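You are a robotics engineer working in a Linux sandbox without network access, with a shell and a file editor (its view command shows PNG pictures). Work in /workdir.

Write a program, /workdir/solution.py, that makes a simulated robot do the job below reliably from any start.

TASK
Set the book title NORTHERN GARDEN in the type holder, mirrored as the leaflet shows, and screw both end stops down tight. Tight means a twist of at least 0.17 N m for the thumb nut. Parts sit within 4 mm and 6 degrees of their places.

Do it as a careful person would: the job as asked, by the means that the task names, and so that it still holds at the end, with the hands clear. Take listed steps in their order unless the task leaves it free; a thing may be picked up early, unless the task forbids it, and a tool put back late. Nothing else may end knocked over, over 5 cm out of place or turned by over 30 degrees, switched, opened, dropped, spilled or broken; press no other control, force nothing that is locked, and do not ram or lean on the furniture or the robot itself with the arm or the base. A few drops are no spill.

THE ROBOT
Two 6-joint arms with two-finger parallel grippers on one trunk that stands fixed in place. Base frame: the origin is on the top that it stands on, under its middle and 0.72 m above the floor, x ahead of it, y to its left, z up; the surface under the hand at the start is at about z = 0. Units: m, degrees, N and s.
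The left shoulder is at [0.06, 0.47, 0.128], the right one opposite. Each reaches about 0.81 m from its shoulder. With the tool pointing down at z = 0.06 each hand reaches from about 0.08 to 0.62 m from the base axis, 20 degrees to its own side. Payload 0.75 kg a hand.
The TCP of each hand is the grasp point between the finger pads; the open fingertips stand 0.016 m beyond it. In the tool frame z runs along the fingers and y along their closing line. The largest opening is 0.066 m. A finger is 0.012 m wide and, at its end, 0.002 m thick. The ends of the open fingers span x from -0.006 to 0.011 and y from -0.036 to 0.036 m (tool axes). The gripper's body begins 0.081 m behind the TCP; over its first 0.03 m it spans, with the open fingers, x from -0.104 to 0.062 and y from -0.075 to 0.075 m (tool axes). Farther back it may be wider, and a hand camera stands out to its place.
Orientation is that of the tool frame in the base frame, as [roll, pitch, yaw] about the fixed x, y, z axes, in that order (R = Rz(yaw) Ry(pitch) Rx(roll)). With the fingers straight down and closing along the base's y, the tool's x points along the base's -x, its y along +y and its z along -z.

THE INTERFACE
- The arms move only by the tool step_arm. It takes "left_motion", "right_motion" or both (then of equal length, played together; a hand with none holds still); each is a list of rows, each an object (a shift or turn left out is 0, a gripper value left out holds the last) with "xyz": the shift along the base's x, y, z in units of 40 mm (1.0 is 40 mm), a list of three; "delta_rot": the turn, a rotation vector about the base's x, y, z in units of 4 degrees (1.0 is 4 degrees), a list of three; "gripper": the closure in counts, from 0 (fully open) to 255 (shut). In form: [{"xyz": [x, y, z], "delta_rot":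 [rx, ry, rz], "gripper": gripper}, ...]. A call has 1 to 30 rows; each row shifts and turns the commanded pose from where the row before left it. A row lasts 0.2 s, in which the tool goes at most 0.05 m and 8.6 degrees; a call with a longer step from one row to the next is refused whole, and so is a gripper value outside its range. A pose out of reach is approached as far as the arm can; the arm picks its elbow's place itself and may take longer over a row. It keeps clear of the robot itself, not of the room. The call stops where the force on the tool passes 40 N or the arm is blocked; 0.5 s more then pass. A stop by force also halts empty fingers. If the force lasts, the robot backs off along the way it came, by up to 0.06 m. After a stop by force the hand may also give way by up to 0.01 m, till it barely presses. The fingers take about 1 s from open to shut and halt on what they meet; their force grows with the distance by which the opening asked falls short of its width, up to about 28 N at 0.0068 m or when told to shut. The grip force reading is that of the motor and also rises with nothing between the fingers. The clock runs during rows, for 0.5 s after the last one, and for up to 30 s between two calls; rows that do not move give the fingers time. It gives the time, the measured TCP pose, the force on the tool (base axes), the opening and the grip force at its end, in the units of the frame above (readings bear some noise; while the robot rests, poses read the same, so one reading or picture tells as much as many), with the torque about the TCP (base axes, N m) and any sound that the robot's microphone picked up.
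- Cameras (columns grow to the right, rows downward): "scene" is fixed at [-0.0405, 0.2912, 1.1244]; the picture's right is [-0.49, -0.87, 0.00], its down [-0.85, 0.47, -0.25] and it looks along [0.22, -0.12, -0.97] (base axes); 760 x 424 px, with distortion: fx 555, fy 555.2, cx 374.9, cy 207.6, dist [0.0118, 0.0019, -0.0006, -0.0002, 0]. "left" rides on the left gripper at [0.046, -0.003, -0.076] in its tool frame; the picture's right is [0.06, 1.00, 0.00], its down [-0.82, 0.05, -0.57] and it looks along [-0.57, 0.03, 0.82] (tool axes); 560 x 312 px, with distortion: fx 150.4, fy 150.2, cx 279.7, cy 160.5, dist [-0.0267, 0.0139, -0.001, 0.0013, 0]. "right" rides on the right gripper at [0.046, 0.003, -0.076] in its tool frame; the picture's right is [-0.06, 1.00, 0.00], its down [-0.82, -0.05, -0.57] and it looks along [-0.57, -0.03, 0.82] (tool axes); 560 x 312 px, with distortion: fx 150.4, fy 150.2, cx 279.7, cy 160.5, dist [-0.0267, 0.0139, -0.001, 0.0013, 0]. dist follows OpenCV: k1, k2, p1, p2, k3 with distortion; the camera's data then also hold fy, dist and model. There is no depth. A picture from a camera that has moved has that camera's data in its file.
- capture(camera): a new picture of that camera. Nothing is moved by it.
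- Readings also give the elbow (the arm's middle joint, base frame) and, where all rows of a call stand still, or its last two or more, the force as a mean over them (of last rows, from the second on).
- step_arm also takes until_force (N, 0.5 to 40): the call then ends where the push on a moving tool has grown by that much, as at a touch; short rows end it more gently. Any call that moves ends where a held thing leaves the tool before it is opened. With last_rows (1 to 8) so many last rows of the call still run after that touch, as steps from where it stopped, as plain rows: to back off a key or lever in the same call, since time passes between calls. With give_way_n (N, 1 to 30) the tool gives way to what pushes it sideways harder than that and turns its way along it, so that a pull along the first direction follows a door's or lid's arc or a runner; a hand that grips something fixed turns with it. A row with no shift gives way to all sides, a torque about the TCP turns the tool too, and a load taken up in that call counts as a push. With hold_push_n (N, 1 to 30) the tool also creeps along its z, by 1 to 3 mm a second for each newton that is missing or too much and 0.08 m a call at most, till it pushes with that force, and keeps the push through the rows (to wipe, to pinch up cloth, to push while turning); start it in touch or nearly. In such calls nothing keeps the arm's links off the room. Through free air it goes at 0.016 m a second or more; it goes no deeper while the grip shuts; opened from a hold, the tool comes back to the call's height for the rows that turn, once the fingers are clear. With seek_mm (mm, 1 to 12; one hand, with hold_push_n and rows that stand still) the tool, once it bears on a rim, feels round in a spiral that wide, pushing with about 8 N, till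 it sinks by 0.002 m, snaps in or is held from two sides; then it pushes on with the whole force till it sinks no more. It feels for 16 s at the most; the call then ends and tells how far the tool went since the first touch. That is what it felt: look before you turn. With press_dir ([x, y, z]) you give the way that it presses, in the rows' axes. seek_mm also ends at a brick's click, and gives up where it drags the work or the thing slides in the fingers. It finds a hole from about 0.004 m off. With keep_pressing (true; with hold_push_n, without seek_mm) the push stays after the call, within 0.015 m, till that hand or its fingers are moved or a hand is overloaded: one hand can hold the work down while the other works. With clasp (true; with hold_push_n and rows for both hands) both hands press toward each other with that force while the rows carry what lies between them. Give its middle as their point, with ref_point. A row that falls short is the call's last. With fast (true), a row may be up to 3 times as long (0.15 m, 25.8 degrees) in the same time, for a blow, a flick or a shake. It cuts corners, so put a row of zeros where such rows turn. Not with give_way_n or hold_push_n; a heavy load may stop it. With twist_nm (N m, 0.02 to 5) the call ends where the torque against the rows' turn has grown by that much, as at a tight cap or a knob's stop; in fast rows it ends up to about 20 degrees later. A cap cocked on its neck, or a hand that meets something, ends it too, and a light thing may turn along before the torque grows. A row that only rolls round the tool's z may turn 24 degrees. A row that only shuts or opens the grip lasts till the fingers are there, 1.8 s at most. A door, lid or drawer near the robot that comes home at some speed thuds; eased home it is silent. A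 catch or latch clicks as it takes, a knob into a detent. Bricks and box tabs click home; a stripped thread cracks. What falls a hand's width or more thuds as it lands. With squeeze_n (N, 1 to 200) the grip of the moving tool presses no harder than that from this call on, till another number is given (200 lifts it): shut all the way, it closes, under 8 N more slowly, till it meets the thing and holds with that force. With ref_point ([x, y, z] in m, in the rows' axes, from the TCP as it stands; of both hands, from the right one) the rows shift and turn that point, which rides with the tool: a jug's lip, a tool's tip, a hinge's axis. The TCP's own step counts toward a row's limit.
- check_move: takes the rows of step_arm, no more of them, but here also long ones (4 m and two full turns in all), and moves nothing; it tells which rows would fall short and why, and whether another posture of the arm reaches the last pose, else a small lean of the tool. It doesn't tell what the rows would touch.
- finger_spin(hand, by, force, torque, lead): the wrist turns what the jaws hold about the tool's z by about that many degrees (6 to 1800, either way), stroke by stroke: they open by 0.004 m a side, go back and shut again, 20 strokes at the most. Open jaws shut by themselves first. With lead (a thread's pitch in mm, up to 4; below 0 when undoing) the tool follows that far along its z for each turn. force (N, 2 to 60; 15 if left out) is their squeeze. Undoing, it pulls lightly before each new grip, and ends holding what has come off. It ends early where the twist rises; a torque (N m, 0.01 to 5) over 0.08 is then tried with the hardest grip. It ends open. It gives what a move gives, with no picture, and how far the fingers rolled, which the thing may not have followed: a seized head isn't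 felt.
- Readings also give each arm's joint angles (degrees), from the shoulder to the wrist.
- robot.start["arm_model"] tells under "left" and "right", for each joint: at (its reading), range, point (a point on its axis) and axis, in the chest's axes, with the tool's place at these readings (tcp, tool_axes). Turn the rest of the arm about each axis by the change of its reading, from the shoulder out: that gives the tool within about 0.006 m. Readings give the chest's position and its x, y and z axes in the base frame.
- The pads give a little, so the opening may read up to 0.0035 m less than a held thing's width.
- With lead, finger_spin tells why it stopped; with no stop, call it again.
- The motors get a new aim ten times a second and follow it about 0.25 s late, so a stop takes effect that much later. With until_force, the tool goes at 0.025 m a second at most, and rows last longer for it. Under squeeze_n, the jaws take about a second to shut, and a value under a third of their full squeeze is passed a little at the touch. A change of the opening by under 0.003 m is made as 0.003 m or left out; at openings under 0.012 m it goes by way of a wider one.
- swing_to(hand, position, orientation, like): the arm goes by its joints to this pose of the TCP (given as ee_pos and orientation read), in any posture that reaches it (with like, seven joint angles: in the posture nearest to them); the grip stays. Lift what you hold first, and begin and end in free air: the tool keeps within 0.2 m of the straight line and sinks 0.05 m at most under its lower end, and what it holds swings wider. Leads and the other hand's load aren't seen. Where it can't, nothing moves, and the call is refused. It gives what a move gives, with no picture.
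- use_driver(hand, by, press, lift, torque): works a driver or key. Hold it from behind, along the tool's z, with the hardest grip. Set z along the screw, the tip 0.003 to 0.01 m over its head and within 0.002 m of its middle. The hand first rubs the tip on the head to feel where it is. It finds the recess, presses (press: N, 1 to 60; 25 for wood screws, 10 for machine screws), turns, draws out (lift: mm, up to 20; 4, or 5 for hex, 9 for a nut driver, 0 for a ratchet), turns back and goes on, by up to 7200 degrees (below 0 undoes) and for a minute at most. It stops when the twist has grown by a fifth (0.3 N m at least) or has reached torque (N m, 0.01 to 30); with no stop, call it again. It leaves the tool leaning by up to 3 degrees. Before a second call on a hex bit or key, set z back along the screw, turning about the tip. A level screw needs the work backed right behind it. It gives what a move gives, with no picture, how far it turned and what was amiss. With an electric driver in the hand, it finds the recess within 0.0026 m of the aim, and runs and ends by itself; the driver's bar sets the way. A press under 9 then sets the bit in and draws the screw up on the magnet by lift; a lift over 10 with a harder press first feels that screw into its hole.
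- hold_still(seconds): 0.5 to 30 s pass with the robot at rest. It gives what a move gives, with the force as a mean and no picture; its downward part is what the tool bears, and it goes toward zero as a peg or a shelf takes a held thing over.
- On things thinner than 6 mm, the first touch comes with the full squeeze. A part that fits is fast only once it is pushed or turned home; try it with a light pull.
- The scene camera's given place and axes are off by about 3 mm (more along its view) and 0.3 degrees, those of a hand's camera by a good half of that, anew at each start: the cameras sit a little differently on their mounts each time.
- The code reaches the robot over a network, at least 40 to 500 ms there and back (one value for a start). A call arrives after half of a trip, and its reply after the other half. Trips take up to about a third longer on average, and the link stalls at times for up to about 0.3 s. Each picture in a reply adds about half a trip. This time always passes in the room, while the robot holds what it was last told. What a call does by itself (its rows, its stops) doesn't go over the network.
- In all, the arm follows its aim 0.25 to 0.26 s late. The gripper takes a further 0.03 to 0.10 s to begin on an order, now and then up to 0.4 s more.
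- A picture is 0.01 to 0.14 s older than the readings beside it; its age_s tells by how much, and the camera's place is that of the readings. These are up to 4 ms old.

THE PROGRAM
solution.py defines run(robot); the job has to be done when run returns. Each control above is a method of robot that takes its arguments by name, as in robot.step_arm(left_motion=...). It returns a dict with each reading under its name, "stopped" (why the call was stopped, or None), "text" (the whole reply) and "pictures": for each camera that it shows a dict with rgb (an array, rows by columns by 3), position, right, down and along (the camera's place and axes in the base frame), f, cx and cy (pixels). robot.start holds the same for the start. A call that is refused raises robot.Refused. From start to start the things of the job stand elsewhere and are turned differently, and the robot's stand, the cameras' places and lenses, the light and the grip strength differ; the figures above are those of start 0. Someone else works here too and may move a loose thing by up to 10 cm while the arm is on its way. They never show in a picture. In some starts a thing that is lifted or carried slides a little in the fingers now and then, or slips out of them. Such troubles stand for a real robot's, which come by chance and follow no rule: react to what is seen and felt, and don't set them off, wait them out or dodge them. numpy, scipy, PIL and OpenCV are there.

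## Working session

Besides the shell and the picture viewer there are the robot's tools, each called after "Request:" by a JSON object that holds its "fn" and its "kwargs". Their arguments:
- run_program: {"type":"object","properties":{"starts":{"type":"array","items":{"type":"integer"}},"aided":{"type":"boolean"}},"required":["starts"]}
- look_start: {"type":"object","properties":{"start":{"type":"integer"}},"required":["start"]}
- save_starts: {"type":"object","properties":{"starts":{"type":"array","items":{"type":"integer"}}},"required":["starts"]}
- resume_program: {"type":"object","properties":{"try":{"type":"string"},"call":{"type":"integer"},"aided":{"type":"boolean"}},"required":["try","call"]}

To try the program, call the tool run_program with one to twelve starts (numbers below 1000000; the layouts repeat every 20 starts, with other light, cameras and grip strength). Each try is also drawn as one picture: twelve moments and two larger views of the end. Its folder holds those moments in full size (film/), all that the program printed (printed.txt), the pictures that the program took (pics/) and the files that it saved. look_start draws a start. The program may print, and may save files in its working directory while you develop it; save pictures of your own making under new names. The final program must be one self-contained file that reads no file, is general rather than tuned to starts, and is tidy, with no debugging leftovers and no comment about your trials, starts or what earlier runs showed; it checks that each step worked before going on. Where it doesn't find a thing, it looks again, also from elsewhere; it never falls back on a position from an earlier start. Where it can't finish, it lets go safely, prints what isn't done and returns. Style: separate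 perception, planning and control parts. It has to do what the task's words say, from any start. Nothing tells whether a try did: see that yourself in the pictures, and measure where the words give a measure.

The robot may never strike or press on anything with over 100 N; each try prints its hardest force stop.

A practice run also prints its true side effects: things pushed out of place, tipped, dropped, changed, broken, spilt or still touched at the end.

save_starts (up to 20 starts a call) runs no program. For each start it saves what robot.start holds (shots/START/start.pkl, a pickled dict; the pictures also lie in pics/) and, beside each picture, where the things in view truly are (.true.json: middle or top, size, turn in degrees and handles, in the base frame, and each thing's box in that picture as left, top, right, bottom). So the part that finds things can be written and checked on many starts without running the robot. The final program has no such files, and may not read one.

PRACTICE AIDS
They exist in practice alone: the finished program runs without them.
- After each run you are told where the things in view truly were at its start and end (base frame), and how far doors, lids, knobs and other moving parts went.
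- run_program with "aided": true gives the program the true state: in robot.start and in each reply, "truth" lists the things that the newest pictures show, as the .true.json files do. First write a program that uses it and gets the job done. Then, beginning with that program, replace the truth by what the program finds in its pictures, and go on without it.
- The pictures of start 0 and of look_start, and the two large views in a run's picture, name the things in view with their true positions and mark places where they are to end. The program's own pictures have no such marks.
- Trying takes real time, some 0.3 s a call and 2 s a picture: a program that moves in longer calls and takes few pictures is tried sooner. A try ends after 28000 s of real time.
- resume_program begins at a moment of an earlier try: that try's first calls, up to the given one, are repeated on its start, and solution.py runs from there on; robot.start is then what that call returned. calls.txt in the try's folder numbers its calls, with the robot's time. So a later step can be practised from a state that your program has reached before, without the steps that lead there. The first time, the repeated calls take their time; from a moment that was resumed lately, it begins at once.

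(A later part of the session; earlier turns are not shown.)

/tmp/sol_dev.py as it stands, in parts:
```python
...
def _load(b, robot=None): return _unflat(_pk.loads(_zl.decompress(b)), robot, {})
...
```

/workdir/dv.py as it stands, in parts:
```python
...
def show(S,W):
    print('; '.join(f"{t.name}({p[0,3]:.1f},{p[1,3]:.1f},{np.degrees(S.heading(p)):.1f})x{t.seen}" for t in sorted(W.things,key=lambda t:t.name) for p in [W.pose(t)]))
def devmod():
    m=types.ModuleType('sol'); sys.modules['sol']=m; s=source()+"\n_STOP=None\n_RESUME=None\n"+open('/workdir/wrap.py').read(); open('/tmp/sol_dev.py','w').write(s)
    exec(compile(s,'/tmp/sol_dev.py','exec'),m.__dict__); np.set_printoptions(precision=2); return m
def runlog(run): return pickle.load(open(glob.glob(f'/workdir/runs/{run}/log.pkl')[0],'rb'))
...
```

Request:
{"fn": "run_program", "kwargs": {"starts": [38,39,40,41,42,43,44,45,46,47,48,49]}}

```text
start 38: the program ran to its end; ended at 1312 s after 569 calls; force stops 0; side effects: none; picture: runs/025_start38/film.png
truly, at the start (base frame, m): type holder middle [0.22, 0.015, 0.024], turned -90.0 degrees; brass letter middle [0.175, 0.2, 0.02], turned -90.0 degrees; brass letter middle [0.175, -0.22, 0.02], turned -90.0 degrees; brass letter middle [0.175, 0.35, 0.02], turned -90.0 degrees; brass letter middle [0.175, -0.17, 0.02], turned -90.0 degrees; brass letter middle [0.175, -0.32, 0.02], turned -90.0 degrees; brass letter middle [0.305, 0.25, 0.02], turned -90.0 degrees; brass letter middle [0.24, 0.3, 0.02], turned -90.0 degrees; brass letter middle [0.24, 0.35, 0.02], turned -90.0 degrees; blank spacer middle [0.24, 0.2, 0.018], turned -90.0 degrees; brass letter middle [0.175, -0.27, 0.02], turned -90.0 degrees; brass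 letter middle [0.305, 0.2, 0.02], turned -90.0 degrees; brass letter middle [0.305, -0.22, 0.02], turned -90.0 degrees; brass letter middle [0.24, -0.17, 0.02], turned -90.0 degrees; brass letter middle [0.24, -0.27, 0.02], turned -90.0 degrees; brass letter middle [0.24, -0.32, 0.02], turned -90.0 degrees
truly, at the end (base frame, m): type holder middle [0.219, 0.018, 0.024], turned -89.0 degrees; brass letter middle [0.198, 0.061, 0.043], turned -89.0 degrees; brass letter middle [0.24, -0.024, 0.043], turned -89.0 degrees; brass letter middle [0.24, -0.006, 0.043], turned -89.0 degrees; brass letter middle [0.24, 0.01, 0.043], turned -89.0 degrees; brass letter middle [0.24, 0.027, 0.043], turned -89.0 degrees; brass letter middle [0.198, 0.045, 0.043], turned -89.0 degrees; brass letter middle [0.239, 0.059, 0.043], turned -90.0 degrees; brass letter middle [0.239, 0.077, 0.043], turned -90.0 degrees; blank spacer middle [0.199, -0.042, 0.041], turned -89.0 degrees; brass letter middle [0.199, -0.025, 0.043], turned -89.0 degrees; brass letter middle [0.199, -0.007, 0.043], turned -89.0 degrees; brass letter middle [0.199, 0.011, 0.043], turned -89.0 degrees; brass letter middle [0.199, 0.028, 0.043], turned -89.0 degrees; brass letter middle [0.239, 0.043, 0.043], turned -89.0 degrees; brass letter middle [0.24, -0.042, 0.043], turned -89.0 degrees
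The title is set and both stops are tight.

start 39: the program ran to its end; ended at 1228 s after 602 calls; force stops 0; side effects: none; picture: runs/025_start39/film.png
truly, at the start (base frame, m): type holder middle [0.22, 0.015, 0.024], turned -90.0 degrees; brass letter middle [0.175, 0.2, 0.02], turned -90.0 degrees; brass letter middle [0.175, -0.22, 0.02], turned -90.0 degrees; brass letter middle [0.175, 0.35, 0.02], turned -90.0 degrees; brass letter middle [0.175, -0.17, 0.02], turned -90.0 degrees; brass letter middle [0.175, -0.32, 0.02], turned -90.0 degrees; brass letter middle [0.305, 0.25, 0.02], turned -90.0 degrees; brass letter middle [0.24, 0.3, 0.02], turned -90.0 degrees; brass letter middle [0.24, 0.35, 0.02], turned -90.0 degrees; blank spacer middle [0.24, 0.2, 0.018], turned -90.0 degrees; brass letter middle [0.175, -0.27, 0.02], turned -90.0 degrees; brass letter middle [0.305, 0.2, 0.02], turned -90.0 degrees; brass letter middle [0.305, -0.22, 0.02], turned -90.0 degrees; brass letter middle [0.24, -0.17, 0.02], turned -90.0 degrees; brass letter middle [0.24, -0.27, 0.02], turned -90.0 degrees; brass letter middle [0.24, -0.32, 0.02], turned -90.0 degrees
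truly, at the end (base frame, m): type holder middle [0.22, 0.017, 0.024], turned -89.0 degrees; brass letter middle [0.199, 0.061, 0.043], turned -89.0 degrees; brass letter middle [0.241, -0.024, 0.043], turned -89.0 degrees; brass letter middle [0.24, -0.006, 0.043], turned -89.0 degrees; brass letter middle [0.241, 0.01, 0.043], turned -89.0 degrees; brass letter middle [0.24, 0.027, 0.043], turned -89.0 degrees; brass letter middle [0.199, 0.044, 0.043], turned -89.0 degrees; brass letter middle [0.24, 0.059, 0.043], turned -89.0 degrees; brass letter middle [0.24, 0.076, 0.043], turned -89.0 degrees; blank spacer middle [0.2, -0.043, 0.041], turned -89.0 degrees; brass letter middle [0.2, -0.025, 0.043], turned -89.0 degrees; brass letter middle [0.199, -0.007, 0.043], turned -89.0 degrees; brass letter middle [0.199, 0.011, 0.043], turned -89.0 degrees; brass letter middle [0.199, 0.028, 0.043], turned -89.0 degrees; brass letter middle [0.24, 0.043, 0.043], turned -89.0 degrees; brass letter middle [0.241, -0.043, 0.043], turned -89.0 degrees
The title is set and both stops are tight.

start 40: the program ran to its end; ended at 1269 s after 431 calls; force stops 0; side effects: none; picture: runs/025_start40/film.png
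truly, at the start (base frame, m): type holder middle [0.22, 0.015, 0.024], turned -90.0 degrees; brass letter middle [0.175, 0.2, 0.02], turned -90.0 degrees; brass letter middle [0.175, -0.22, 0.02], turned -90.0 degrees; brass letter middle [0.175, 0.35, 0.02], turned -90.0 degrees; brass letter middle [0.175, -0.17, 0.02], turned -90.0 degrees; brass letter middle [0.175, -0.32, 0.02], turned -90.0 degrees; brass letter middle [0.305, 0.25, 0.02], turned -90.0 degrees; brass letter middle [0.24, 0.3, 0.02], turned -90.0 degrees; brass letter middle [0.24, 0.35, 0.02], turned -90.0 degrees; blank spacer middle [0.24, 0.2, 0.018], turned -90.0 degrees; brass letter middle [0.175, -0.27, 0.02], turned -90.0 degrees; brass letter middle [0.305, 0.2, 0.02], turned -90.0 degrees; brass letter middle [0.305, -0.22, 0.02], turned -90.0 degrees; brass letter middle [0.24, -0.17, 0.02], turned -90.0 degrees; brass letter middle [0.24, -0.27, 0.02], turned -90.0 degrees; brass letter middle [0.24, -0.32, 0.02], turned -90.0 degrees
truly, at the end (base frame, m): type holder middle [0.22, 0.015, 0.024], turned -90.0 degrees; brass letter middle [0.175, 0.2, 0.02], turned -90.0 degrees; brass letter middle [0.175, -0.22, 0.02], turned -90.0 degrees; brass letter middle [0.175, 0.35, 0.02], turned -90.0 degrees; brass letter middle [0.175, -0.17, 0.02], turned -90.0 degrees; brass letter middle [0.175, -0.32, 0.02], turned -90.0 degrees; brass letter middle [0.305, 0.25, 0.02], turned -90.0 degrees; brass letter middle [0.24, 0.3, 0.02], turned -90.0 degrees; brass letter middle [0.241, -0.045, 0.043], turned -91.0 degrees; blank spacer middle [0.24, 0.2, 0.018], turned -90.0 degrees; brass letter middle [0.175, -0.27, 0.02], turned -90.0 degrees; brass letter middle [0.305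, 0.2, 0.02], turned -90.0 degrees; brass letter middle [0.305, -0.22, 0.02], turned -90.0 degrees; brass letter middle [0.24, -0.17, 0.02], turned -90.0 degrees; brass letter middle [0.24, -0.27, 0.02], turned -90.0 degrees; brass letter middle [0.24, -0.32, 0.02], turned -90.0 degrees
TROUBLE sort 2 of the far row the part is not to be found, or cannot be stood up; TROUBLE sort 2 of the far row the part is not to be found, or cannot be stood up; TROUBLE sort 2 of the far row the part is not to be found, or cannot be stood up; TROUBLE sort 2 of the far row the part is not to be found, or cannot be stood up; TROUBLE sort 2 of the far row the part is not to be found, or cannot be stood up; TROUBLE sort 2 of the far row the part is not to be found, or cannot be stood up; TROUBLE sort 2 of the far row the part is not to be found, or cannot be stood up; TROUBLE sort 2 of the far row the part is not to be found, or cannot be stood up; TROUBLE sort 2 of the far row the part is not to be found, or cannot be stood up; TROUBLE sort 2 of the far row the part is not to be found, or cannot be stood up; Gave up: the part is not to be found, or cannot be stood up. Not done: sort 2 of the far row, sort 3 of the far row, sort 4 of the far row, sort 5 of the far row, sort 6 of the far row, sort 7 of the far row, sort 8 of the far row, sort 1 of the near row, sort 2 of the near row, sort 3 of the near row, sort 4 of the near row, sort 5 of the near row, sort 6 of the near row, sort 7 of the near row, sort 8 of the near row, the far end stop, the near end stop, setting on the far nut, tightening the far nut, setting on the near nut, tightening the near nut

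start 41: the program ran to its end; ended at 1227 s after 628 calls; force stops 0; side effects: none; picture: runs/025_start41/film.png
truly, at the start (base frame, m): type holder middle [0.22, 0.015, 0.024], turned -90.0 degrees; brass letter middle [0.175, 0.2, 0.02], turned -90.0 degrees; brass letter middle [0.175, -0.22, 0.02], turned -90.0 degrees; brass letter middle [0.175, 0.35, 0.02], turned -90.0 degrees; brass letter middle [0.175, -0.17, 0.02], turned -90.0 degrees; brass letter middle [0.175, -0.32, 0.02], turned -90.0 degrees; brass letter middle [0.305, 0.25, 0.02], turned -90.0 degrees; brass letter middle [0.24, 0.3, 0.02], turned -90.0 degrees; brass letter middle [0.24, 0.35, 0.02], turned -90.0 degrees; blank spacer middle [0.24, 0.2, 0.018], turned -90.0 degrees; brass letter middle [0.175, -0.27, 0.02], turned -90.0 degrees; brass letter middle [0.305, 0.2, 0.02], turned -90.0 degrees; brass letter middle [0.305, -0.22, 0.02], turned -90.0 degrees; brass letter middle [0.24, -0.17, 0.02], turned -90.0 degrees; brass letter middle [0.24, -0.27, 0.02], turned -90.0 degrees; brass letter middle [0.24, -0.32, 0.02], turned -90.0 degrees
truly, at the end (base frame, m): type holder middle [0.217, 0.014, 0.024], turned -90.0 degrees; brass letter middle [0.196, 0.058, 0.043], turned -90.0 degrees; brass letter middle [0.238, -0.028, 0.043], turned -90.0 degrees; brass letter middle [0.237, -0.01, 0.043], turned -90.0 degrees; brass letter middle [0.237, 0.007, 0.043], turned -90.0 degrees; brass letter middle [0.237, 0.023, 0.043], turned -90.0 degrees; brass letter middle [0.197, 0.041, 0.043], turned -90.0 degrees; brass letter middle [0.237, 0.055, 0.043], turned -90.0 degrees; brass letter middle [0.237, 0.075, 0.043], turned -90.0 degrees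; blank spacer middle [0.196, -0.045, 0.041], turned -90.0 degrees; brass letter middle [0.196, -0.028, 0.043], turned -90.0 degrees; brass letter middle [0.196, -0.01, 0.043], turned -90.0 degrees; brass letter middle [0.196, 0.008, 0.043], turned -90.0 degrees; brass letter middle [0.196, 0.025, 0.043], turned -90.0 degrees; brass letter middle [0.237, 0.039, 0.043], turned -90.0 degrees; brass letter middle [0.237, -0.046, 0.043], turned -90.0 degrees
TROUBLE sort 2 of the far row the arm was stopped on its way; TROUBLE sort 4 of the far row a part is not where it was; TROUBLE sort 7 of the near row the arm was stopped on its way; The title is set and both stops are tight.

start 42: the program ran to its end; ended at 1568 s after 767 calls; force stops 0; side effects: none; picture: runs/025_start42/film.png
truly, at the start (base frame, m): type holder middle [0.22, 0.015, 0.024], turned -90.0 degrees; brass letter middle [0.175, 0.2, 0.02], turned -90.0 degrees; brass letter middle [0.175, -0.22, 0.02], turned -90.0 degrees; brass letter middle [0.175, 0.35, 0.02], turned -90.0 degrees; brass letter middle [0.175, -0.17, 0.02], turned -90.0 degrees; brass letter middle [0.175, -0.32, 0.02], turned -90.0 degrees; brass letter middle [0.305, 0.25, 0.02], turned -90.0 degrees; brass letter middle [0.24, 0.3, 0.02], turned -90.0 degrees; brass letter middle [0.24, 0.35, 0.02], turned -90.0 degrees; blank spacer middle [0.24, 0.2, 0.018], turned -90.0 degrees; brass letter middle [0.175, -0.27, 0.02], turned -90.0 degrees; brass letter middle [0.305, 0.2, 0.02], turned -90.0 degrees; brass letter middle [0.305, -0.22, 0.02], turned -90.0 degrees; brass letter middle [0.24, -0.17, 0.02], turned -90.0 degrees; brass letter middle [0.24, -0.27, 0.02], turned -90.0 degrees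; brass letter middle [0.24, -0.32, 0.02], turned -90.0 degrees
truly, at the end (base frame, m): type holder middle [0.22, 0.015, 0.024], turned -90.0 degrees; brass letter middle [0.199, 0.059, 0.043], turned -90.0 degrees; brass letter middle [0.241, -0.026, 0.043], turned -90.0 degrees; brass letter middle [0.24, -0.008, 0.043], turned -90.0 degrees; brass letter middle [0.24, 0.008, 0.043], turned -90.0 degrees; brass letter middle [0.24, 0.024, 0.043], turned -90.0 degrees; brass letter middle [0.199, 0.043, 0.043], turned -90.0 degrees; brass letter middle [0.24, 0.057, 0.043], turned -91.0 degrees; brass letter middle [0.24, 0.075, 0.043], turned -91.0 degrees; blank spacer middle [0.199, -0.044, 0.041], turned -90.0 degrees; brass letter middle [0.199, -0.027, 0.043], turned -90.0 degrees; brass letter middle [0.199, -0.009, 0.043], turned -90.0 degrees; brass letter middle [0.199, 0.009, 0.043], turned -90.0 degrees; brass letter middle [0.2, 0.026, 0.043], turned -90.0 degrees; brass letter middle [0.24, 0.041, 0.043], turned -90.0 degrees; brass letter middle [0.24, -0.045, 0.043], turned -90.0 degrees
TROUBLE sort 8 of the near row a part is not where it was; TROUBLE the near end stop a stop's nose does not go into the row; TROUBLE tightening the near nut the fingers have lost the nut; TROUBLE setting on the near nut a nut has come off its stud; The title is set and both stops are tight.

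start 43: the program ran to its end; ended at 1296 s after 597 calls; force stops 0; side effects: none; picture: runs/025_start43/film.png
truly, at the start (base frame, m): type holder middle [0.22, 0.015, 0.024], turned -90.0 degrees; brass letter middle [0.175, 0.2, 0.02], turned -90.0 degrees; brass letter middle [0.175, -0.22, 0.02], turned -90.0 degrees; brass letter middle [0.175, 0.35, 0.02], turned -90.0 degrees; brass letter middle [0.175, -0.17, 0.02], turned -90.0 degrees; brass letter middle [0.175, -0.32, 0.02], turned -90.0 degrees; brass letter middle [0.305, 0.25, 0.02], turned -90.0 degrees; brass letter middle [0.24, 0.3, 0.02], turned -90.0 degrees; brass letter middle [0.24, 0.35, 0.02], turned -90.0 degrees; blank spacer middle [0.24, 0.2, 0.018], turned -90.0 degrees; brass letter middle [0.175, -0.27, 0.02], turned -90.0 degrees; brass letter middle [0.305, 0.2, 0.02], turned -90.0 degrees; brass letter middle [0.305, -0.22, 0.02], turned -90.0 degrees; brass letter middle [0.24, -0.17, 0.02], turned -90.0 degrees; brass letter middle [0.24, -0.27, 0.02], turned -90.0 degrees; brass letter middle [0.24, -0.32, 0.02], turned -90.0 degrees
truly, at the end (base frame, m): type holder middle [0.221, 0.017, 0.024], turned -90.0 degrees; brass letter middle [0.2, 0.06, 0.043], turned -90.0 degrees; brass letter middle [0.242, -0.025, 0.043], turned -90.0 degrees; brass letter middle [0.241, -0.007, 0.043], turned -90.0 degrees; brass letter middle [0.241, 0.009, 0.043], turned -90.0 degrees; brass letter middle [0.241, 0.026, 0.043], turned -90.0 degrees; brass letter middle [0.2, 0.044, 0.043], turned -90.0 degrees; brass letter middle [0.241, 0.058, 0.043], turned -90.0 degrees; brass letter middle [0.24, 0.076, 0.043], turned -90.0 degrees; blank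 spacer middle [0.201, -0.043, 0.041], turned -90.0 degrees; brass letter middle [0.201, -0.026, 0.043], turned -90.0 degrees; brass letter middle [0.2, -0.007, 0.043], turned -90.0 degrees; brass letter middle [0.2, 0.01, 0.043], turned -90.0 degrees; brass letter middle [0.2, 0.028, 0.043], turned -90.0 degrees; brass letter middle [0.241, 0.042, 0.043], turned -90.0 degrees; brass letter middle [0.241, -0.043, 0.043], turned -90.0 degrees
TROUBLE sort 1 of the far row the arm was stopped on its way; TROUBLE sort 6 of the far row the arm was stopped on its way; The title is set and both stops are tight.

start 44: the program ran to its end; ended at 1119 s after 565 calls; force stops 0; side effects: none; picture: runs/025_start44/film.png
truly, at the start (base frame, m): type holder middle [0.22, 0.015, 0.024], turned -90.0 degrees; brass letter middle [0.175, 0.2, 0.02], turned -90.0 degrees; brass letter middle [0.175, -0.22, 0.02], turned -90.0 degrees; brass letter middle [0.175, 0.35, 0.02], turned -90.0 degrees; brass letter middle [0.175, -0.17, 0.02], turned -90.0 degrees; brass letter middle [0.175, -0.32, 0.02], turned -90.0 degrees; brass letter middle [0.305, 0.25, 0.02], turned -90.0 degrees; brass letter middle [0.24, 0.3, 0.02], turned -90.0 degrees; brass letter middle [0.24, 0.35, 0.02], turned -90.0 degrees; blank spacer middle [0.24, 0.2, 0.018], turned -90.0 degrees; brass letter middle [0.175, -0.27, 0.02], turned -90.0 degrees; brass letter middle [0.305, 0.2, 0.02], turned -90.0 degrees; brass letter middle [0.305, -0.22, 0.02], turned -90.0 degrees; brass letter middle [0.24, -0.17, 0.02], turned -90.0 degrees; brass letter middle [0.24, -0.27, 0.02], turned -90.0 degrees; brass letter middle [0.24, -0.32, 0.02], turned -90.0 degrees
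truly, at the end (base frame, m): type holder middle [0.22, 0.015, 0.024], turned -90.0 degrees; brass letter middle [0.2, 0.059, 0.043], turned -90.0 degrees; brass letter middle [0.24, -0.027, 0.043], turned -90.0 degrees; brass letter middle [0.24, -0.009, 0.043], turned -90.0 degrees; brass letter middle [0.24, 0.007, 0.043], turned -90.0 degrees; brass letter middle [0.24, 0.024, 0.043], turned -90.0 degrees; brass letter middle [0.2, 0.042, 0.043], turned -90.0 degrees; brass letter middle [0.24, 0.056, 0.043], turned -91.0 degrees; brass letter middle [0.241, 0.073, 0.043], turned -91.0 degrees; blank spacer middle [0.199, -0.045, 0.041], turned -90.0 degrees; brass letter middle [0.199, -0.027, 0.043], turned -90.0 degrees; brass letter middle [0.199, -0.009, 0.043], turned -90.0 degrees; brass letter middle [0.199, 0.009, 0.043], turned -90.0 degrees; brass letter middle [0.199, 0.026, 0.043], turned -90.0 degrees; brass letter middle [0.24, 0.04, 0.043], turned -91.0 degrees; brass letter middle [0.24, -0.045, 0.043], turned -90.0 degrees
The title is set and both stops are tight.

start 45: the program ran to its end; ended at 1528 s after 652 calls; force stops 0; side effects: none; picture: runs/025_start45/film.png
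truly, at the start (base frame, m): type holder middle [0.22, 0.015, 0.024], turned -90.0 degrees; brass letter middle [0.175, 0.2, 0.02], turned -90.0 degrees; brass letter middle [0.175, -0.22, 0.02], turned -90.0 degrees; brass letter middle [0.175, 0.35, 0.02], turned -90.0 degrees; brass letter middle [0.175, -0.17, 0.02], turned -90.0 degrees; brass letter middle [0.175, -0.32, 0.02], turned -90.0 degrees; brass letter middle [0.305, 0.25, 0.02], turned -90.0 degrees; brass letter middle [0.24, 0.3, 0.02], turned -90.0 degrees; brass letter middle [0.24, 0.35, 0.02], turned -90.0 degrees; blank spacer middle [0.24, 0.2, 0.018], turned -90.0 degrees; brass letter middle [0.175, -0.27, 0.02], turned -90.0 degrees; brass letter middle [0.305, 0.2, 0.02], turned -90.0 degrees; brass letter middle [0.305, -0.22, 0.02], turned -90.0 degrees; brass letter middle [0.24, -0.17, 0.02], turned -90.0 degrees; brass letter middle [0.24, -0.27, 0.02], turned -90.0 degrees; brass letter middle [0.24, -0.32, 0.02], turned -90.0 degrees
truly, at the end (base frame, m): type holder middle [0.244, 0.054, 0.024], turned -95.0 degrees; brass letter middle [0.227, 0.098, 0.043], turned -95.0 degrees; brass letter middle [0.26, 0.011, 0.043], turned -95.0 degrees; brass letter middle [0.262, 0.029, 0.043], turned -95.0 degrees; brass letter middle [0.263, 0.045, 0.043], turned -95.0 degrees; brass letter middle [0.265, 0.061, 0.043], turned -95.0 degrees; brass letter middle [0.225, 0.082, 0.043], turned -95.0 degrees; brass letter middle [0.268, 0.094, 0.043], turned -95.0 degrees; brass letter middle [0.269, 0.111, 0.043], turned -95.0 degrees; blank spacer middle [0.218, -0.005, 0.041], turned -95.0 degrees; brass letter middle [0.219, 0.012, 0.043], turned -95.0 degrees; brass letter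 middle [0.221, 0.031, 0.043], turned -95.0 degrees; brass letter middle [0.222, 0.048, 0.043], turned -95.0 degrees; brass letter middle [0.224, 0.065, 0.043], turned -95.0 degrees; brass letter middle [0.266, 0.078, 0.043], turned -95.0 degrees; brass letter middle [0.258, -0.007, 0.043], turned -95.0 degrees
TROUBLE tightening the far nut a nut does not get tight; The title is set and both stops are tight.

start 46: the program ran to its end; ended at 1199 s after 613 calls; force stops 0; side effects: none; picture: runs/025_start46/film.png
truly, at the start (base frame, m): type holder middle [0.22, 0.015, 0.024], turned -90.0 degrees; brass letter middle [0.175, 0.2, 0.02], turned -90.0 degrees; brass letter middle [0.175, -0.22, 0.02], turned -90.0 degrees; brass letter middle [0.175, 0.35, 0.02], turned -90.0 degrees; brass letter middle [0.175, -0.17, 0.02], turned -90.0 degrees; brass letter middle [0.175, -0.32, 0.02], turned -90.0 degrees; brass letter middle [0.305, 0.25, 0.02], turned -90.0 degrees; brass letter middle [0.24, 0.3, 0.02], turned -90.0 degrees; brass letter middle [0.24, 0.35, 0.02], turned -90.0 degrees; blank spacer middle [0.24, 0.2, 0.018], turned -90.0 degrees; brass letter middle [0.175, -0.27, 0.02], turned -90.0 degrees; brass letter middle [0.305, 0.2, 0.02], turned -90.0 degrees; brass letter middle [0.305, -0.22, 0.02], turned -90.0 degrees; brass letter middle [0.24, -0.17, 0.02], turned -90.0 degrees; brass letter middle [0.24, -0.27, 0.02], turned -90.0 degrees; brass letter middle [0.24, -0.32, 0.02], turned -90.0 degrees
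truly, at the end (base frame, m): type holder middle [0.223, 0.021, 0.024], turned -89.0 degrees; brass letter middle [0.202, 0.064, 0.043], turned -89.0 degrees; brass letter middle [0.245, -0.021, 0.043], turned -89.0 degrees; brass letter middle [0.244, -0.003, 0.043], turned -89.0 degrees; brass letter middle [0.244, 0.014, 0.043], turned -89.0 degrees; brass letter middle [0.244, 0.03, 0.043], turned -89.0 degrees; brass letter middle [0.202, 0.047, 0.043], turned -89.0 degrees; brass letter middle [0.243, 0.063, 0.043], turned -89.0 degrees; brass letter middle [0.242, 0.081, 0.043], turned -89.0 degrees; blank spacer middle [0.204, -0.04, 0.041], turned -89.0 degrees; brass letter middle [0.204, -0.022, 0.043], turned -89.0 degrees; brass letter middle [0.203, -0.004, 0.043], turned -89.0 degrees; brass letter middle [0.203, 0.014, 0.043], turned -89.0 degrees; brass letter middle [0.203, 0.031, 0.043], turned -89.0 degrees; brass letter middle [0.243, 0.046, 0.043], turned -89.0 degrees; brass letter middle [0.245, -0.039, 0.043], turned -89.0 degrees
The title is set and both stops are tight.

start 47: the program ran to its end; ended at 1384 s after 690 calls; force stops 0; side effects: none; picture: runs/025_start47/film.png
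truly, at the start (base frame, m): type holder middle [0.22, 0.015, 0.024], turned -90.0 degrees; brass letter middle [0.175, 0.2, 0.02], turned -90.0 degrees; brass letter middle [0.175, -0.22, 0.02], turned -90.0 degrees; brass letter middle [0.175, 0.35, 0.02], turned -90.0 degrees; brass letter middle [0.175, -0.17, 0.02], turned -90.0 degrees; brass letter middle [0.175, -0.32, 0.02], turned -90.0 degrees; brass letter middle [0.305, 0.25, 0.02], turned -90.0 degrees; brass letter middle [0.24, 0.3, 0.02], turned -90.0 degrees; brass letter middle [0.24, 0.35, 0.02], turned -90.0 degrees; blank spacer middle [0.24, 0.2, 0.018], turned -90.0 degrees; brass letter middle [0.175, -0.27, 0.02], turned -90.0 degrees; brass letter middle [0.305, 0.2, 0.02], turned -90.0 degrees; brass letter middle [0.305, -0.22, 0.02], turned -90.0 degrees; brass letter middle [0.24, -0.17, 0.02], turned -90.0 degrees; brass letter middle [0.24, -0.27, 0.02], turned -90.0 degrees; brass letter middle [0.24, -0.32, 0.02], turned -90.0 degrees
truly, at the end (base frame, m): type holder middle [0.218, 0.019, 0.024], turned -88.0 degrees; brass letter middle [0.196, 0.062, 0.043], turned -88.0 degrees; brass letter middle [0.24, -0.022, 0.043], turned -88.0 degrees; brass letter middle [0.239, -0.004, 0.043], turned -88.0 degrees; brass letter middle [0.239, 0.012, 0.043], turned -88.0 degrees; brass letter middle [0.239, 0.029, 0.043], turned -88.0 degrees; brass letter middle [0.197, 0.046, 0.043], turned -88.0 degrees; brass letter middle [0.237, 0.061, 0.043], turned -88.0 degrees; brass letter middle [0.237, 0.079, 0.043], turned -89.0 degrees; blank spacer middle [0.199, -0.041, 0.041], turned -88.0 degrees; brass letter middle [0.199, -0.024, 0.043], turned -88.0 degrees; brass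 letter middle [0.198, -0.005, 0.043], turned -88.0 degrees; brass letter middle [0.198, 0.012, 0.043], turned -88.0 degrees; brass letter middle [0.198, 0.03, 0.043], turned -88.0 degrees; brass letter middle [0.238, 0.045, 0.043], turned -88.0 degrees; brass letter middle [0.241, -0.04, 0.043], turned -88.0 degrees
TROUBLE sort 8 of the far row the arm was stopped on its way; TROUBLE sort 3 of the near row the arm was stopped on its way; The title is set and both stops are tight.

start 48: the program ran to its end; ended at 1472 s after 695 calls; force stops 0; side effects: none; picture: runs/025_start48/film.png
truly, at the start (base frame, m): type holder middle [0.22, 0.015, 0.024], turned -90.0 degrees; brass letter middle [0.175, 0.2, 0.02], turned -90.0 degrees; brass letter middle [0.175, -0.22, 0.02], turned -90.0 degrees; brass letter middle [0.175, 0.35, 0.02], turned -90.0 degrees; brass letter middle [0.175, -0.17, 0.02], turned -90.0 degrees; brass letter middle [0.175, -0.32, 0.02], turned -90.0 degrees; brass letter middle [0.305, 0.25, 0.02], turned -90.0 degrees; brass letter middle [0.24, 0.3, 0.02], turned -90.0 degrees; brass letter middle [0.24, 0.35, 0.02], turned -90.0 degrees; blank spacer middle [0.24, 0.2, 0.018], turned -90.0 degrees; brass letter middle [0.175, -0.27, 0.02], turned -90.0 degrees; brass letter middle [0.305, 0.2, 0.02], turned -90.0 degrees; brass letter middle [0.305, -0.22, 0.02], turned -90.0 degrees; brass letter middle [0.24, -0.17, 0.02], turned -90.0 degrees; brass letter middle [0.24, -0.27, 0.02], turned -90.0 degrees; brass letter middle [0.24, -0.32, 0.02], turned -90.0 degrees
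truly, at the end (base frame, m): type holder middle [0.221, 0.016, 0.024], turned -90.0 degrees; brass letter middle [0.2, 0.06, 0.043], turned -90.0 degrees; brass letter middle [0.242, -0.025, 0.043], turned -90.0 degrees; brass letter middle [0.241, -0.007, 0.043], turned -90.0 degrees; brass letter middle [0.241, 0.009, 0.043], turned -90.0 degrees; brass letter middle [0.241, 0.025, 0.043], turned -90.0 degrees; brass letter middle [0.2, 0.044, 0.043], turned -90.0 degrees; brass letter middle [0.241, 0.058, 0.043], turned -90.0 degrees; brass letter middle [0.241, 0.075, 0.043], turned -90.0 degrees; blank spacer middle [0.2, -0.044, 0.041], turned -90.0 degrees; brass letter middle [0.201, -0.026, 0.043], turned -90.0 degrees; brass letter middle [0.2, -0.008, 0.043], turned -90.0 degrees; brass letter middle [0.2, 0.01, 0.043], turned -90.0 degrees; brass letter middle [0.2, 0.027, 0.043], turned -90.0 degrees; brass letter middle [0.241, 0.042, 0.043], turned -90.0 degrees; brass letter middle [0.241, -0.044, 0.043], turned -90.0 degrees
TROUBLE sort 4 of the far row a part is not where it was; TROUBLE sort 4 of the near row the arm was stopped on its way; TROUBLE the far end stop a part is not where it was; The title is set and both stops are tight.

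start 49: the program ran to its end; ended at 1348 s after 650 calls; force stops 0; side effects: none; picture: runs/025_start49/film.png
truly, at the start (base frame, m): type holder middle [0.22, 0.015, 0.024], turned -90.0 degrees; brass letter middle [0.175, 0.2, 0.02], turned -90.0 degrees; brass letter middle [0.175, -0.22, 0.02], turned -90.0 degrees; brass letter middle [0.175, 0.35, 0.02], turned -90.0 degrees; brass letter middle [0.175, -0.17, 0.02], turned -90.0 degrees; brass letter middle [0.175, -0.32, 0.02], turned -90.0 degrees; brass letter middle [0.305, 0.25, 0.02], turned -90.0 degrees; brass letter middle [0.24, 0.3, 0.02], turned -90.0 degrees; brass letter middle [0.24, 0.35, 0.02], turned -90.0 degrees; blank spacer middle [0.24, 0.2, 0.018], turned -90.0 degrees; brass letter middle [0.175, -0.27, 0.02], turned -90.0 degrees; brass letter middle [0.305, 0.2, 0.02], turned -90.0 degrees; brass letter middle [0.305, -0.22, 0.02], turned -90.0 degrees; brass letter middle [0.24, -0.17, 0.02], turned -90.0 degrees; brass letter middle [0.24, -0.27, 0.02], turned -90.0 degrees; brass letter middle [0.24, -0.32, 0.02], turned -90.0 degrees
truly, at the end (base frame, m): type holder middle [0.215, 0.007, 0.024], turned -92.0 degrees; brass letter middle [0.196, 0.052, 0.043], turned -92.0 degrees; brass letter middle [0.235, -0.035, 0.043], turned -91.0 degrees; brass letter middle [0.235, -0.017, 0.043], turned -92.0 degrees; brass letter middle [0.236, 0.0, 0.043], turned -91.0 degrees; brass letter middle [0.236, 0.016, 0.043], turned -91.0 degrees; brass letter middle [0.196, 0.035, 0.043], turned -92.0 degrees; brass letter middle [0.237, 0.048, 0.043], turned -92.0 degrees; brass letter middle [0.237, 0.066, 0.043], turned -93.0 degrees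; blank spacer middle [0.193, -0.051, 0.041], turned -92.0 degrees; brass letter middle [0.194, -0.034, 0.043], turned -92.0 degrees; brass letter middle [0.194, -0.016, 0.043], turned -92.0 degrees; brass letter middle [0.194, 0.002, 0.043], turned -92.0 degrees; brass letter middle [0.195, 0.019, 0.043], turned -92.0 degrees; brass letter middle [0.236, 0.032, 0.043], turned -91.0 degrees; brass letter middle [0.234, -0.053, 0.043], turned -91.0 degrees
The title is set and both stops are tight.
```

```bash
cd /workdir; ls runs/025_start40 | head; head -40 runs/025_start40/trace.txt | cut -c1-170; cat ov.py st.py; python - <<'EOF'
from dv import *
S=devmod(); L=runlog('025_start40')
for n,b in L['ck'][:4]:
    J=S._load(b); print(n); show(S,J.world); print(J.world.census, J.world.lost)
EOF
```

```text
calls.txt
film
film.png
log.pkl
pics
printed.txt
solution.py
trace.txt
[0] checkpoint 0
[36] checkpoint
[36] --- N left [243.3 348.1]
[39]   see 0.85
[40]   grasp [-0.9  0.2 -0.7  0.1 -0.2  0.2] [-0.4 -1.   3.8]
[41]   width 20.20 21.00
[43]   look ho0.70 N0.73 [-0.1  1.   0.7 -1.  -0.7 -1. ]
[48]   look ho0.63 N0.70 [-0.1  0.9  0.8 -1.  -0.6 -1. ]
[50]   aimed [-2.3  2.1 15.6 -0.7  7.7  0.2] [ 0.5 -0.9 -0.5]
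[51]   pushed [ 0.2  2.2 -1.2  0.1  0.2 -0.1] [  3.9 -10.3   0. ]
[52]   look ho0.64 N0.69 [-0.1  1.2  1.  -1.2 -0.1 -1.1]
[53]   pushed [ 0.5 -1.  -1.3 -0.  -0.  -0.1] [-2.   7.4  2.8]
[56]   left [ 0.  -0.1  0.   0.   0.  -0.2] [-0.1  0.5 -2.9]
[56]   quality 0.72 [224.  13.] 0.28
[56] checkpoint
[89]   candidate [ 180.  -218.5   11.8] [-0.6  0.8 -0. ] 0.51 True
[89]   candidate [ 310.3 -218.6   15.2] [ 0.6 -0.1  0.8] 0.51 True
[89]   candidate [ 244.8 -173.4   19.1] [-0.5 -0.1 -0.9] 0.48 True
[89]   candidate [ 245.1 -221.9   16.4] [ 0.6 -0.8 -0.1] 0.48 True
[89] TROUBLE sort 2 of the far row the part is not to be found, or cannot be stood up
[89] checkpoint
[125]   candidate [ 244.6 -170.8   13.4] [-0.1 -0.8 -0.6] 0.55 True
[125]   candidate [ 179.6 -169.9   15.3] [0.  0.6 0.8] 0.55 True
[125]   candidate [ 308.2 -171.4   21.2] [ 0.5  0.  -0.9] 0.52 True
[125]   candidate [ 308.4 -221.2   21.1] [-1.   0.2  0. ] 0.51 True
[125] --- search 'stop' [331.9 107.8   8. ]
[133]   candidate [364.5 136.3  23. ] [ 0.1 -0.   1. ] 0.66 True
[139]   fitted [364.  136.2  22.4] [-0.  0.  1.] 0.66 True
[139] TROUBLE sort 2 of the far row the part is not to be found, or cannot be stood up
[139] checkpoint
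[175]   candidate [ 246.  -169.3   15.1] [-0.6 -0.8  0. ] 0.55 True
[175]   candidate [ 245.7 -218.3   18.6] [ 0.5 -0.   0.9] 0.53 True
[175]   candidate [ 182.  -169.6   14.6] [ 0.1 -0.7 -0.7] 0.53 True
[175]   candidate [ 309.6 -171.6   18.4] [-0.8 -0.   0.6] 0.52 True
[175] TROUBLE sort 2 of the far row the part is not to be found, or cannot be stood up
[175] checkpoint
[211]   candidate [ 181.2 -222.2   11.3] [0.8 0.6 0. ] 0.52 True
[211]   candidate [ 310.1 -218.9   16.1] [ 0.8 -0.  -0.6] 0.51 True
[211]   candidate [ 245.4 -171.4   16.5] [ 0.5 -0.1  0.8] 0.49 True
[211]   candidate [ 245.  -220.3   18. ] [-0.1  0.9 -0.5] 0.47 True
# ov.py RUN n n ... [k=2.5] [raw=1] [crop=x0,x1,y0,y1] [cols=2]
from dv import *
S=devmod(); o=dict(a.split('=') for a in sys.argv[2:] if '=' in a); k=float(o.get('k',2.5)); ims=[]; run=sys.argv[1]; L=runlog(run)
x0,x1,y0,y1=map(int,o.get('crop','130,430,0,190').split(','))
for a in sys.argv[2:]:
    if '=' in a: continue
    if ':' in a: run,a=a.split(':'); L=runlog(run)
    a=str(min(e['n'] for e in L['log'] if e['n']>=int(a) and e['name']=='capture')); W,side,p,e=shot(S,run,int(a),L)
    if 'raw' in o or W is None: im=up((255*(p['rgb']/255.)**.7).astype('u1'),k)
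    else:
        hand=W.hands[side]; s=W.observe(hand,p,*e['args'][0],**e['args'][1]); im=draw(S,W,hand,s,k,312)
        print(a,' '.join(f"{t.name[:2]}{'' if W.good(x) else '!'}{int(x.quality*100)}" for t,x in s.items()))
    im=np.ascontiguousarray(im[int(y0*k):int(y1*k),int(x0*k):int(x1*k)]); cv2.putText(im,a,(5,20),0,.7,(255,0,0),2); ims.append(im)
save('a',grid(ims,int(o.get('cols',2))))
# st.py RUN from to : compact trace
import sys,re
run=sys.argv[1]; lo=int(sys.argv[2]); hi=int(sys.argv[3]); skip=sys.argv[4] if len(sys.argv)>4 else r'checkpoint|faces|practice'
for l in open(f'/workdir/runs/{run}/trace.txt'):
    m=re.match(r'\[(\d+)\]',l)
    if not m or lo<=int(m[1])<=hi and not re.search(skip,l): print(re.sub(r'\[ ','[',re.sub(r' +',' ',l.rstrip()))[:150])
0

Counter() []
36
 (243.6,198.0,0.2)x5;  (178.9,297.8,0.5)x3; A(308.6,198.0,-0.1)x7; B(243.8,248.0,-0.4)x6; C(179.0,248.0,-2.0)x4; E(308.5,247.9,-0.5)x4; N(179.1,198.1,-0.0)x5; N(243.3,348.1,-179.5)x3; R(243.8,298.0,-1.0)x4; R(178.8,347.9,-1.4)x3; holder(223.8,13.9,0.3)x15; nut(331.5,-95.8,-4.4)x7; nut(331.4,-41.3,5.5)x8; stop(331.3,108.5,0.2)x9; stop(331.3,38.8,0.2)x7
Counter({'N': 3, 'R': 3, ' ': 2, 'stop': 2, 'nut': 2, 'E': 2, 'B': 1, 'C': 1, 'A': 1, 'O': 1, 'T': 1, 'H': 1, 'D': 1, 'G': 1}) []
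56
 (243.9,197.9,0.2)x5;  (179.1,297.7,0.4)x3; A(308.9,197.9,-0.2)x7; B(244.0,247.9,-0.4)x7; C(179.2,247.9,-2.0)x4; E(308.8,247.8,-0.6)x4; N(179.3,198.0,-0.1)x5; N(244.8,-46.8,0.1)x8; R(244.0,297.9,-0.9)x5; R(179.0,348.0,-0.8)x4; holder(224.0,13.0,0.3)x19; nut(331.6,-96.0,-4.4)x7; nut(331.6,-41.4,7.8)x12; stop(331.5,108.4,0.1)x9; stop(331.5,38.5,0.0)x11
Counter({'N': 3, 'R': 3, ' ': 2, 'stop': 2, 'nut': 2, 'E': 2, 'B': 1, 'C': 1, 'A': 1, 'O': 1, 'T': 1, 'H': 1, 'D': 1, 'G': 1}) []
89
 (244.0,197.3,-0.1)x9;  (179.4,297.6,0.1)x6; A(309.2,197.0,0.2)x11; B(244.3,247.2,-0.4)x10; C(179.4,247.4,-1.8)x6; E(309.0,247.1,-0.7)x8; N(179.7,197.6,-0.1)x8; N(244.2,-46.6,-0.9)x10; R(244.6,297.3,-1.0)x9; R(179.8,347.3,-0.8)x7; holder(223.7,13.4,0.2)x33; nut(331.5,-96.7,-3.6)x13; nut(331.6,-41.9,7.8)x16; stop(331.5,107.7,-0.1)x11; stop(331.9,37.9,-0.1)x13
Counter({'N': 3, 'R': 3, ' ': 2, 'stop': 2, 'nut': 2, 'E': 2, 'B': 1, 'C': 1, 'A': 1, 'O': 1, 'T': 1, 'H': 1, 'D': 1, 'G': 1}) []
```

```bash
cd /workdir; grep -n -E "twist|^\[[0-9]+\]     [0-9]+ |  nut |TROUBLE|---" runs/025_start45/trace.txt | awk '/--- nut/{f=1} f' | cut -c1-130 | sed -n '22,125p'
```

```text
279:[418]   nut [ 19.8 113.5  20.1] 0.83 0.75 [237.8  28.8]
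280:[420]     15 [ 4.8 -1.3  1.2  6.7 -9.1] [-4.  -6.7 -0.4] 0.12 23.40
281:[423]     16 [ 7.6 -0.8  1.5  6.6 -9.5] [-2.  -9.1 -0.1] 0.05 23.40
282:[426]     17 [ 10.3  -1.6   2.    6.9 -10. ] [-1.4 -8.4 -0.2] 0.11 23.40
283:[428]   nut [ 19.9 113.5  20.2] 0.77 0.76 [240.2  32. ]
284:[430]     18 [  6.8  -0.9   0.3   6.6 -10.6] [-1.5 -7.  -1.5] 0.15 23.40
285:[433]     19 [  9.   -2.2   0.6   7.  -10.9] [-2.7 -7.2 -1.4] 0.16 23.40
286:[436]     20 [ 12.1  -2.1   0.8   7.  -11.4] [ 0.  -9.2 -0.6] 0.11 23.40
287:[438]   nut [ 20.1 112.9  20.6] 0.79 0.72 [243.9  36. ]
288:[440]     21 [  6.9  -1.6  -2.    6.8 -11.9] [-0.6 -9.5  0.2] 0.08 23.40
289:[443]     22 [  9.4  -1.7  -2.    6.5 -11.8] [-1.5 -8.2  0. ] 0.11 23.80
290:[446]     23 [ 10.9  -2.2  -1.7   6.9 -12. ] [-1.9 -7.7 -0.4] 0.17 23.80
291:[448]   nut [ 19.8 114.2  21. ] 0.74 0.48 [246.1  38.2]
292:[450]     24 [  8.2  -3.6  -3.6   6.7 -12.5] [-0.3 -9.8 -0.7] 0.12 23.80
293:[453]     25 [ 11.   -5.2  -3.4   6.1 -11.5] [-0.4 -4.4 -2.2] 0.11 23.80
294:[456]     26 [  9.1  -5.4  -2.4   5.8 -11.1] [-3.4 -4.1 -3.4] 0.11 23.80
295:[458]   nut [ 19.5 114.3  20.2] 0.79 0.76 [248.2  43.6]
296:[460]     27 [  2.1  -1.9  -4.6   5.8 -11.2] [-3.7 -7.   0.1] 0.04 23.80
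297:[463]     28 [  4.7  -1.6  -4.3   5.6 -11.4] [-2.  -6.3 -1.2] 0.09 23.80
298:[466]     29 [  6.1  -1.2  -3.1   5.4 -11.6] [-2.9 -6.  -1.5] 0.07 23.80
299:[468]   nut [ 19.6 113.8  19. ] 0.79 0.77 [249.6  43.6]
300:[470]     30 [  6.1  -2.4  -4.2   5.4 -12. ] [-0.8 -6.6 -2.8] 0.06 23.80
301:[473]     31 [  7.1  -2.6  -3.7   4.9 -11.6] [-0.7 -6.2 -0.3] 0.09 23.80
302:[476]     32 [  7.1  -2.4  -2.8   4.5 -11.3] [-0.3 -7.  -2.9] 0.06 24.10
303:[478]   nut [ 19.6 113.6  18.7] 0.79 0.74 [250.9  45.3]
304:[480]     33 [  4.7  -2.5  -3.2   4.7 -11.2] [-3.1 -6.3  0. ] 0.12 24.10
305:[483]     34 [  6.1  -1.7  -4.2   4.  -11.4] [ 0.7 -8.8  0.3] 0.02 23.80
306:[486]     35 [  7.3  -1.3  -3.1   3.6 -11.1] [ 0.  -8.5  0.2] 0.02 24.10
307:[488]   nut [ 19.7 113.5  18.6] 0.77 0.75 [252.2  46. ]
308:[490]     36 [  5.4  -2.   -2.9   3.7 -11.1] [-0.9 -9.   0.2] 0.11 23.80
309:[493]     37 [  6.3  -1.6  -2.9   3.  -10.7] [-0.3 -8.5  0.2] 0.05 24.10
310:[496]     38 [  7.4  -1.3  -2.    2.8 -10.5] [-0.5 -8.5 -0.2] 0.00 23.80
311:[498]   nut [ 19.6 113.5  18.2] 0.83 0.73 [253.9  46.7]
312:[500]     39 [  5.3  -1.9  -2.5   2.5 -10.6] [-0.3 -8.7  0.2] 0.03 23.80
313:[503]     40 [ 6.1 -1.2 -0.8  2.  -9.9] [-1.  -6.3 -1. ] 0.00 23.80
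314:[506]     41 [  8.1  -0.8  -0.8   1.9 -10.1] [ 0.2 -7.3 -0.1] 0.07 23.80
315:[508]   nut [ 19.6 113.5  17.7] 0.83 0.73 [255.5  47.4]
316:[510]     42 [  5.1  -1.7  -2.1   2.1 -10.2] [ 0.  -8.1  4.2] 0.02 23.80
317:[513]     43 [ 7.8 -1.  -1.2  1.6 -9.5] [-1.1 -6.5  0.3] 0.00 23.80
318:[516]     44 [ 8.4  0.1 -1.9  1.2 -9.5] [ 1.3 -7.8  2.5] 0.02 23.80
319:[516] TROUBLE tightening the far nut a nut does not get tight
321:[526]   nut [ 20.3 111.9  18.6] 0.73 0.72 [254.3  55.1]
322:[527]     0 [ 0.3  1.8 -1.9 -0.5  0.7] [ 0.3  1.  -1. ] 0.02 23.80
323:[533]     1 [-0.4  4.4 -2.5 -1.2  0.1] [ 0.5 -3.  -2.5] 0.04 23.10
324:[537]     2 [ 5.3  4.3 -1.1 -1.6  0.3] [-5.5  0.6  0.7] 0.08 23.40
325:[539]   nut [ 20.1 112.   17.9] 0.78 0.74 [252.8  55.7]
326:[541]     3 [ 0.2  2.1 -0.5 -1.8  0.1] [ 0.3 -1.7 -2.5] 0.05 23.40
327:[544]     4 [ 1.6  3.2  0.6 -1.1  0.7] [ 2.  -1.4 -4.7] 0.03 23.10
328:[547]     5 [ 2.4  3.2 -0.4 -0.8  0.7] [-2.9 -1.4 -0.8] 0.08 23.80
329:[549]   nut [ 20.2 112.   17.2] 0.80 0.74 [251.7  56.5]
330:[550]     6 [-0.3  1.3 -0.4 -0.4  0.2] [ 0.1 -0.3  2.1] -0.13 23.40 the torque grew by the amount asked; the
331:[551]     twist 0.28
332:[552]     twist 0.26
333:[553]     twist 0.37
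334:[554]     twist 0.39
336:[556] --- nut right [335.9 -92. ]
347:[576]   nut [ -20.6 -112.7   23.5] 0.83 0.49 [250.9  56.7]
348:[578]     0 [-1.8 -2.9  0.1 -1.   0.2] [-2.9 -4.4 -0.1] 0.01 23.80
349:[580]     1 [-1.  -3.   0.5 -1.  -0. ] [-1.9 -5.7  1.8] 0.06 23.40
350:[582]     2 [-0.9 -3.2  0.3 -1.  -0.2] [-2.2 -3.2 -0.3] 0.05 23.10
351:[584]   nut [ -20.5 -112.9   22.8] 0.87 0.53 [251.2  56.9]
352:[585]     3 [-1.2 -3.1 -0.1 -0.9 -0.2] [-0.9  0.6  1.8] 0.07 23.80
353:[589]     4 [-2.3 -3.2  0.1 -1.  -0.5] [-1.  -0.1 -0.1] 0.05 23.40
354:[592]     5 [-2.3 -3.4  0.6 -1.2 -0.5] [-3.3 -5.5 -1.2] 0.04 23.10
355:[594]   nut [ -20.3 -113.    21.7] 0.89 0.56 [250.7  57.1]
356:[595]     6 [-0.3 -2.7  1.  -1.9 -0. ] [-0.6 -2.6 -4. ] 0.08 23.80
357:[598]     7 [-0.7 -2.8  0.2 -1.8  0.2] [ 0.3  3.9 -0.1] 0.05 23.80
358:[600]     8 [-1.7 -2.7  0.1 -1.7 -0. ] [-1.3  1.4  0.8] 0.06 23.10
359:[602]   nut [ -20.1 -113.    20.8] 0.87 0.56 [250.7  57.2]
360:[604]     9 [-1.  -2.5  0.4 -2.1  0.2] [-2.5 -6.1 -4.2] 0.06 23.40
361:[607]     10 [-0.9 -2.4  0.2 -2.3  0.2] [ 0.3  3.5 -1.8] 0.07 23.80
362:[610]     11 [-1.3 -2.5  0.9 -2.1  0. ] [-2.3 -3.5 -4. ] 0.05 23.10
363:[612]   nut [ -20.  -113.1   19.9] 0.86 0.52 [250.7  57.3]
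364:[614]     12 [-0.6 -2.3  0.  -2.3  0.4] [-0.1  4.   0.4] 0.03 23.40
365:[616]     13 [-1.2 -2.2 -0.3 -2.2  0.2] [-0.6  0.9 -5.6] 0.07 23.80
366:[618]     14 [-1.  -2.3  0.7 -2.2 -0.1] [-0.9 -1.8 -4.5] 0.08 23.10
367:[620]   nut [ -19.9 -113.1   19.2] 0.83 0.51 [250.6  56.6]
368:[625]     15 [-2.3 -2.6 -0.2 -2.3  0. ] [ 1.   6.2 -1.1] 0.07 23.10
369:[628]     16 [-1.3 -2.6 -0.2 -2.6  0.1] [-1.7 -1.7 -3.7] 0.06 23.80
370:[630]     17 [-1.8 -2.4  0.6 -2.5  0.1] [-2.2 -1.5 -4.7] 0.03 23.40
371:[632]   nut [ -19.9 -113.1   18.4] 0.80 0.52 [250.7  56.7]
372:[634]     18 [-1.4 -2.5  1.3 -2.9 -0. ] [-1.9 -3.7 -6.1] 0.07 23.40
373:[639]     19 [-1.6 -2.5  0.3 -3.2 -0.1] [-1.6  0.3 -4.2] 0.09 23.80
374:[641]     20 [-1.8 -2.5  0.7 -3.  -0.1] [-2.3 -0.4 -3.2] 0.08 23.10
375:[643]   nut [ -19.9 -113.1   17.8] 0.77 0.55 [250.5  56.5]
376:[645]     21 [ 0.3 -0.7  0.6 -1.4 -0.4] [-0.9 -1.1  0. ] -0.17 23.10  the torque grew by the amount asked; th
377:[646]     twist 0.24
378:[647]     twist 0.29
379:[648]     twist 0.27
380:[649]     twist 0.35
```

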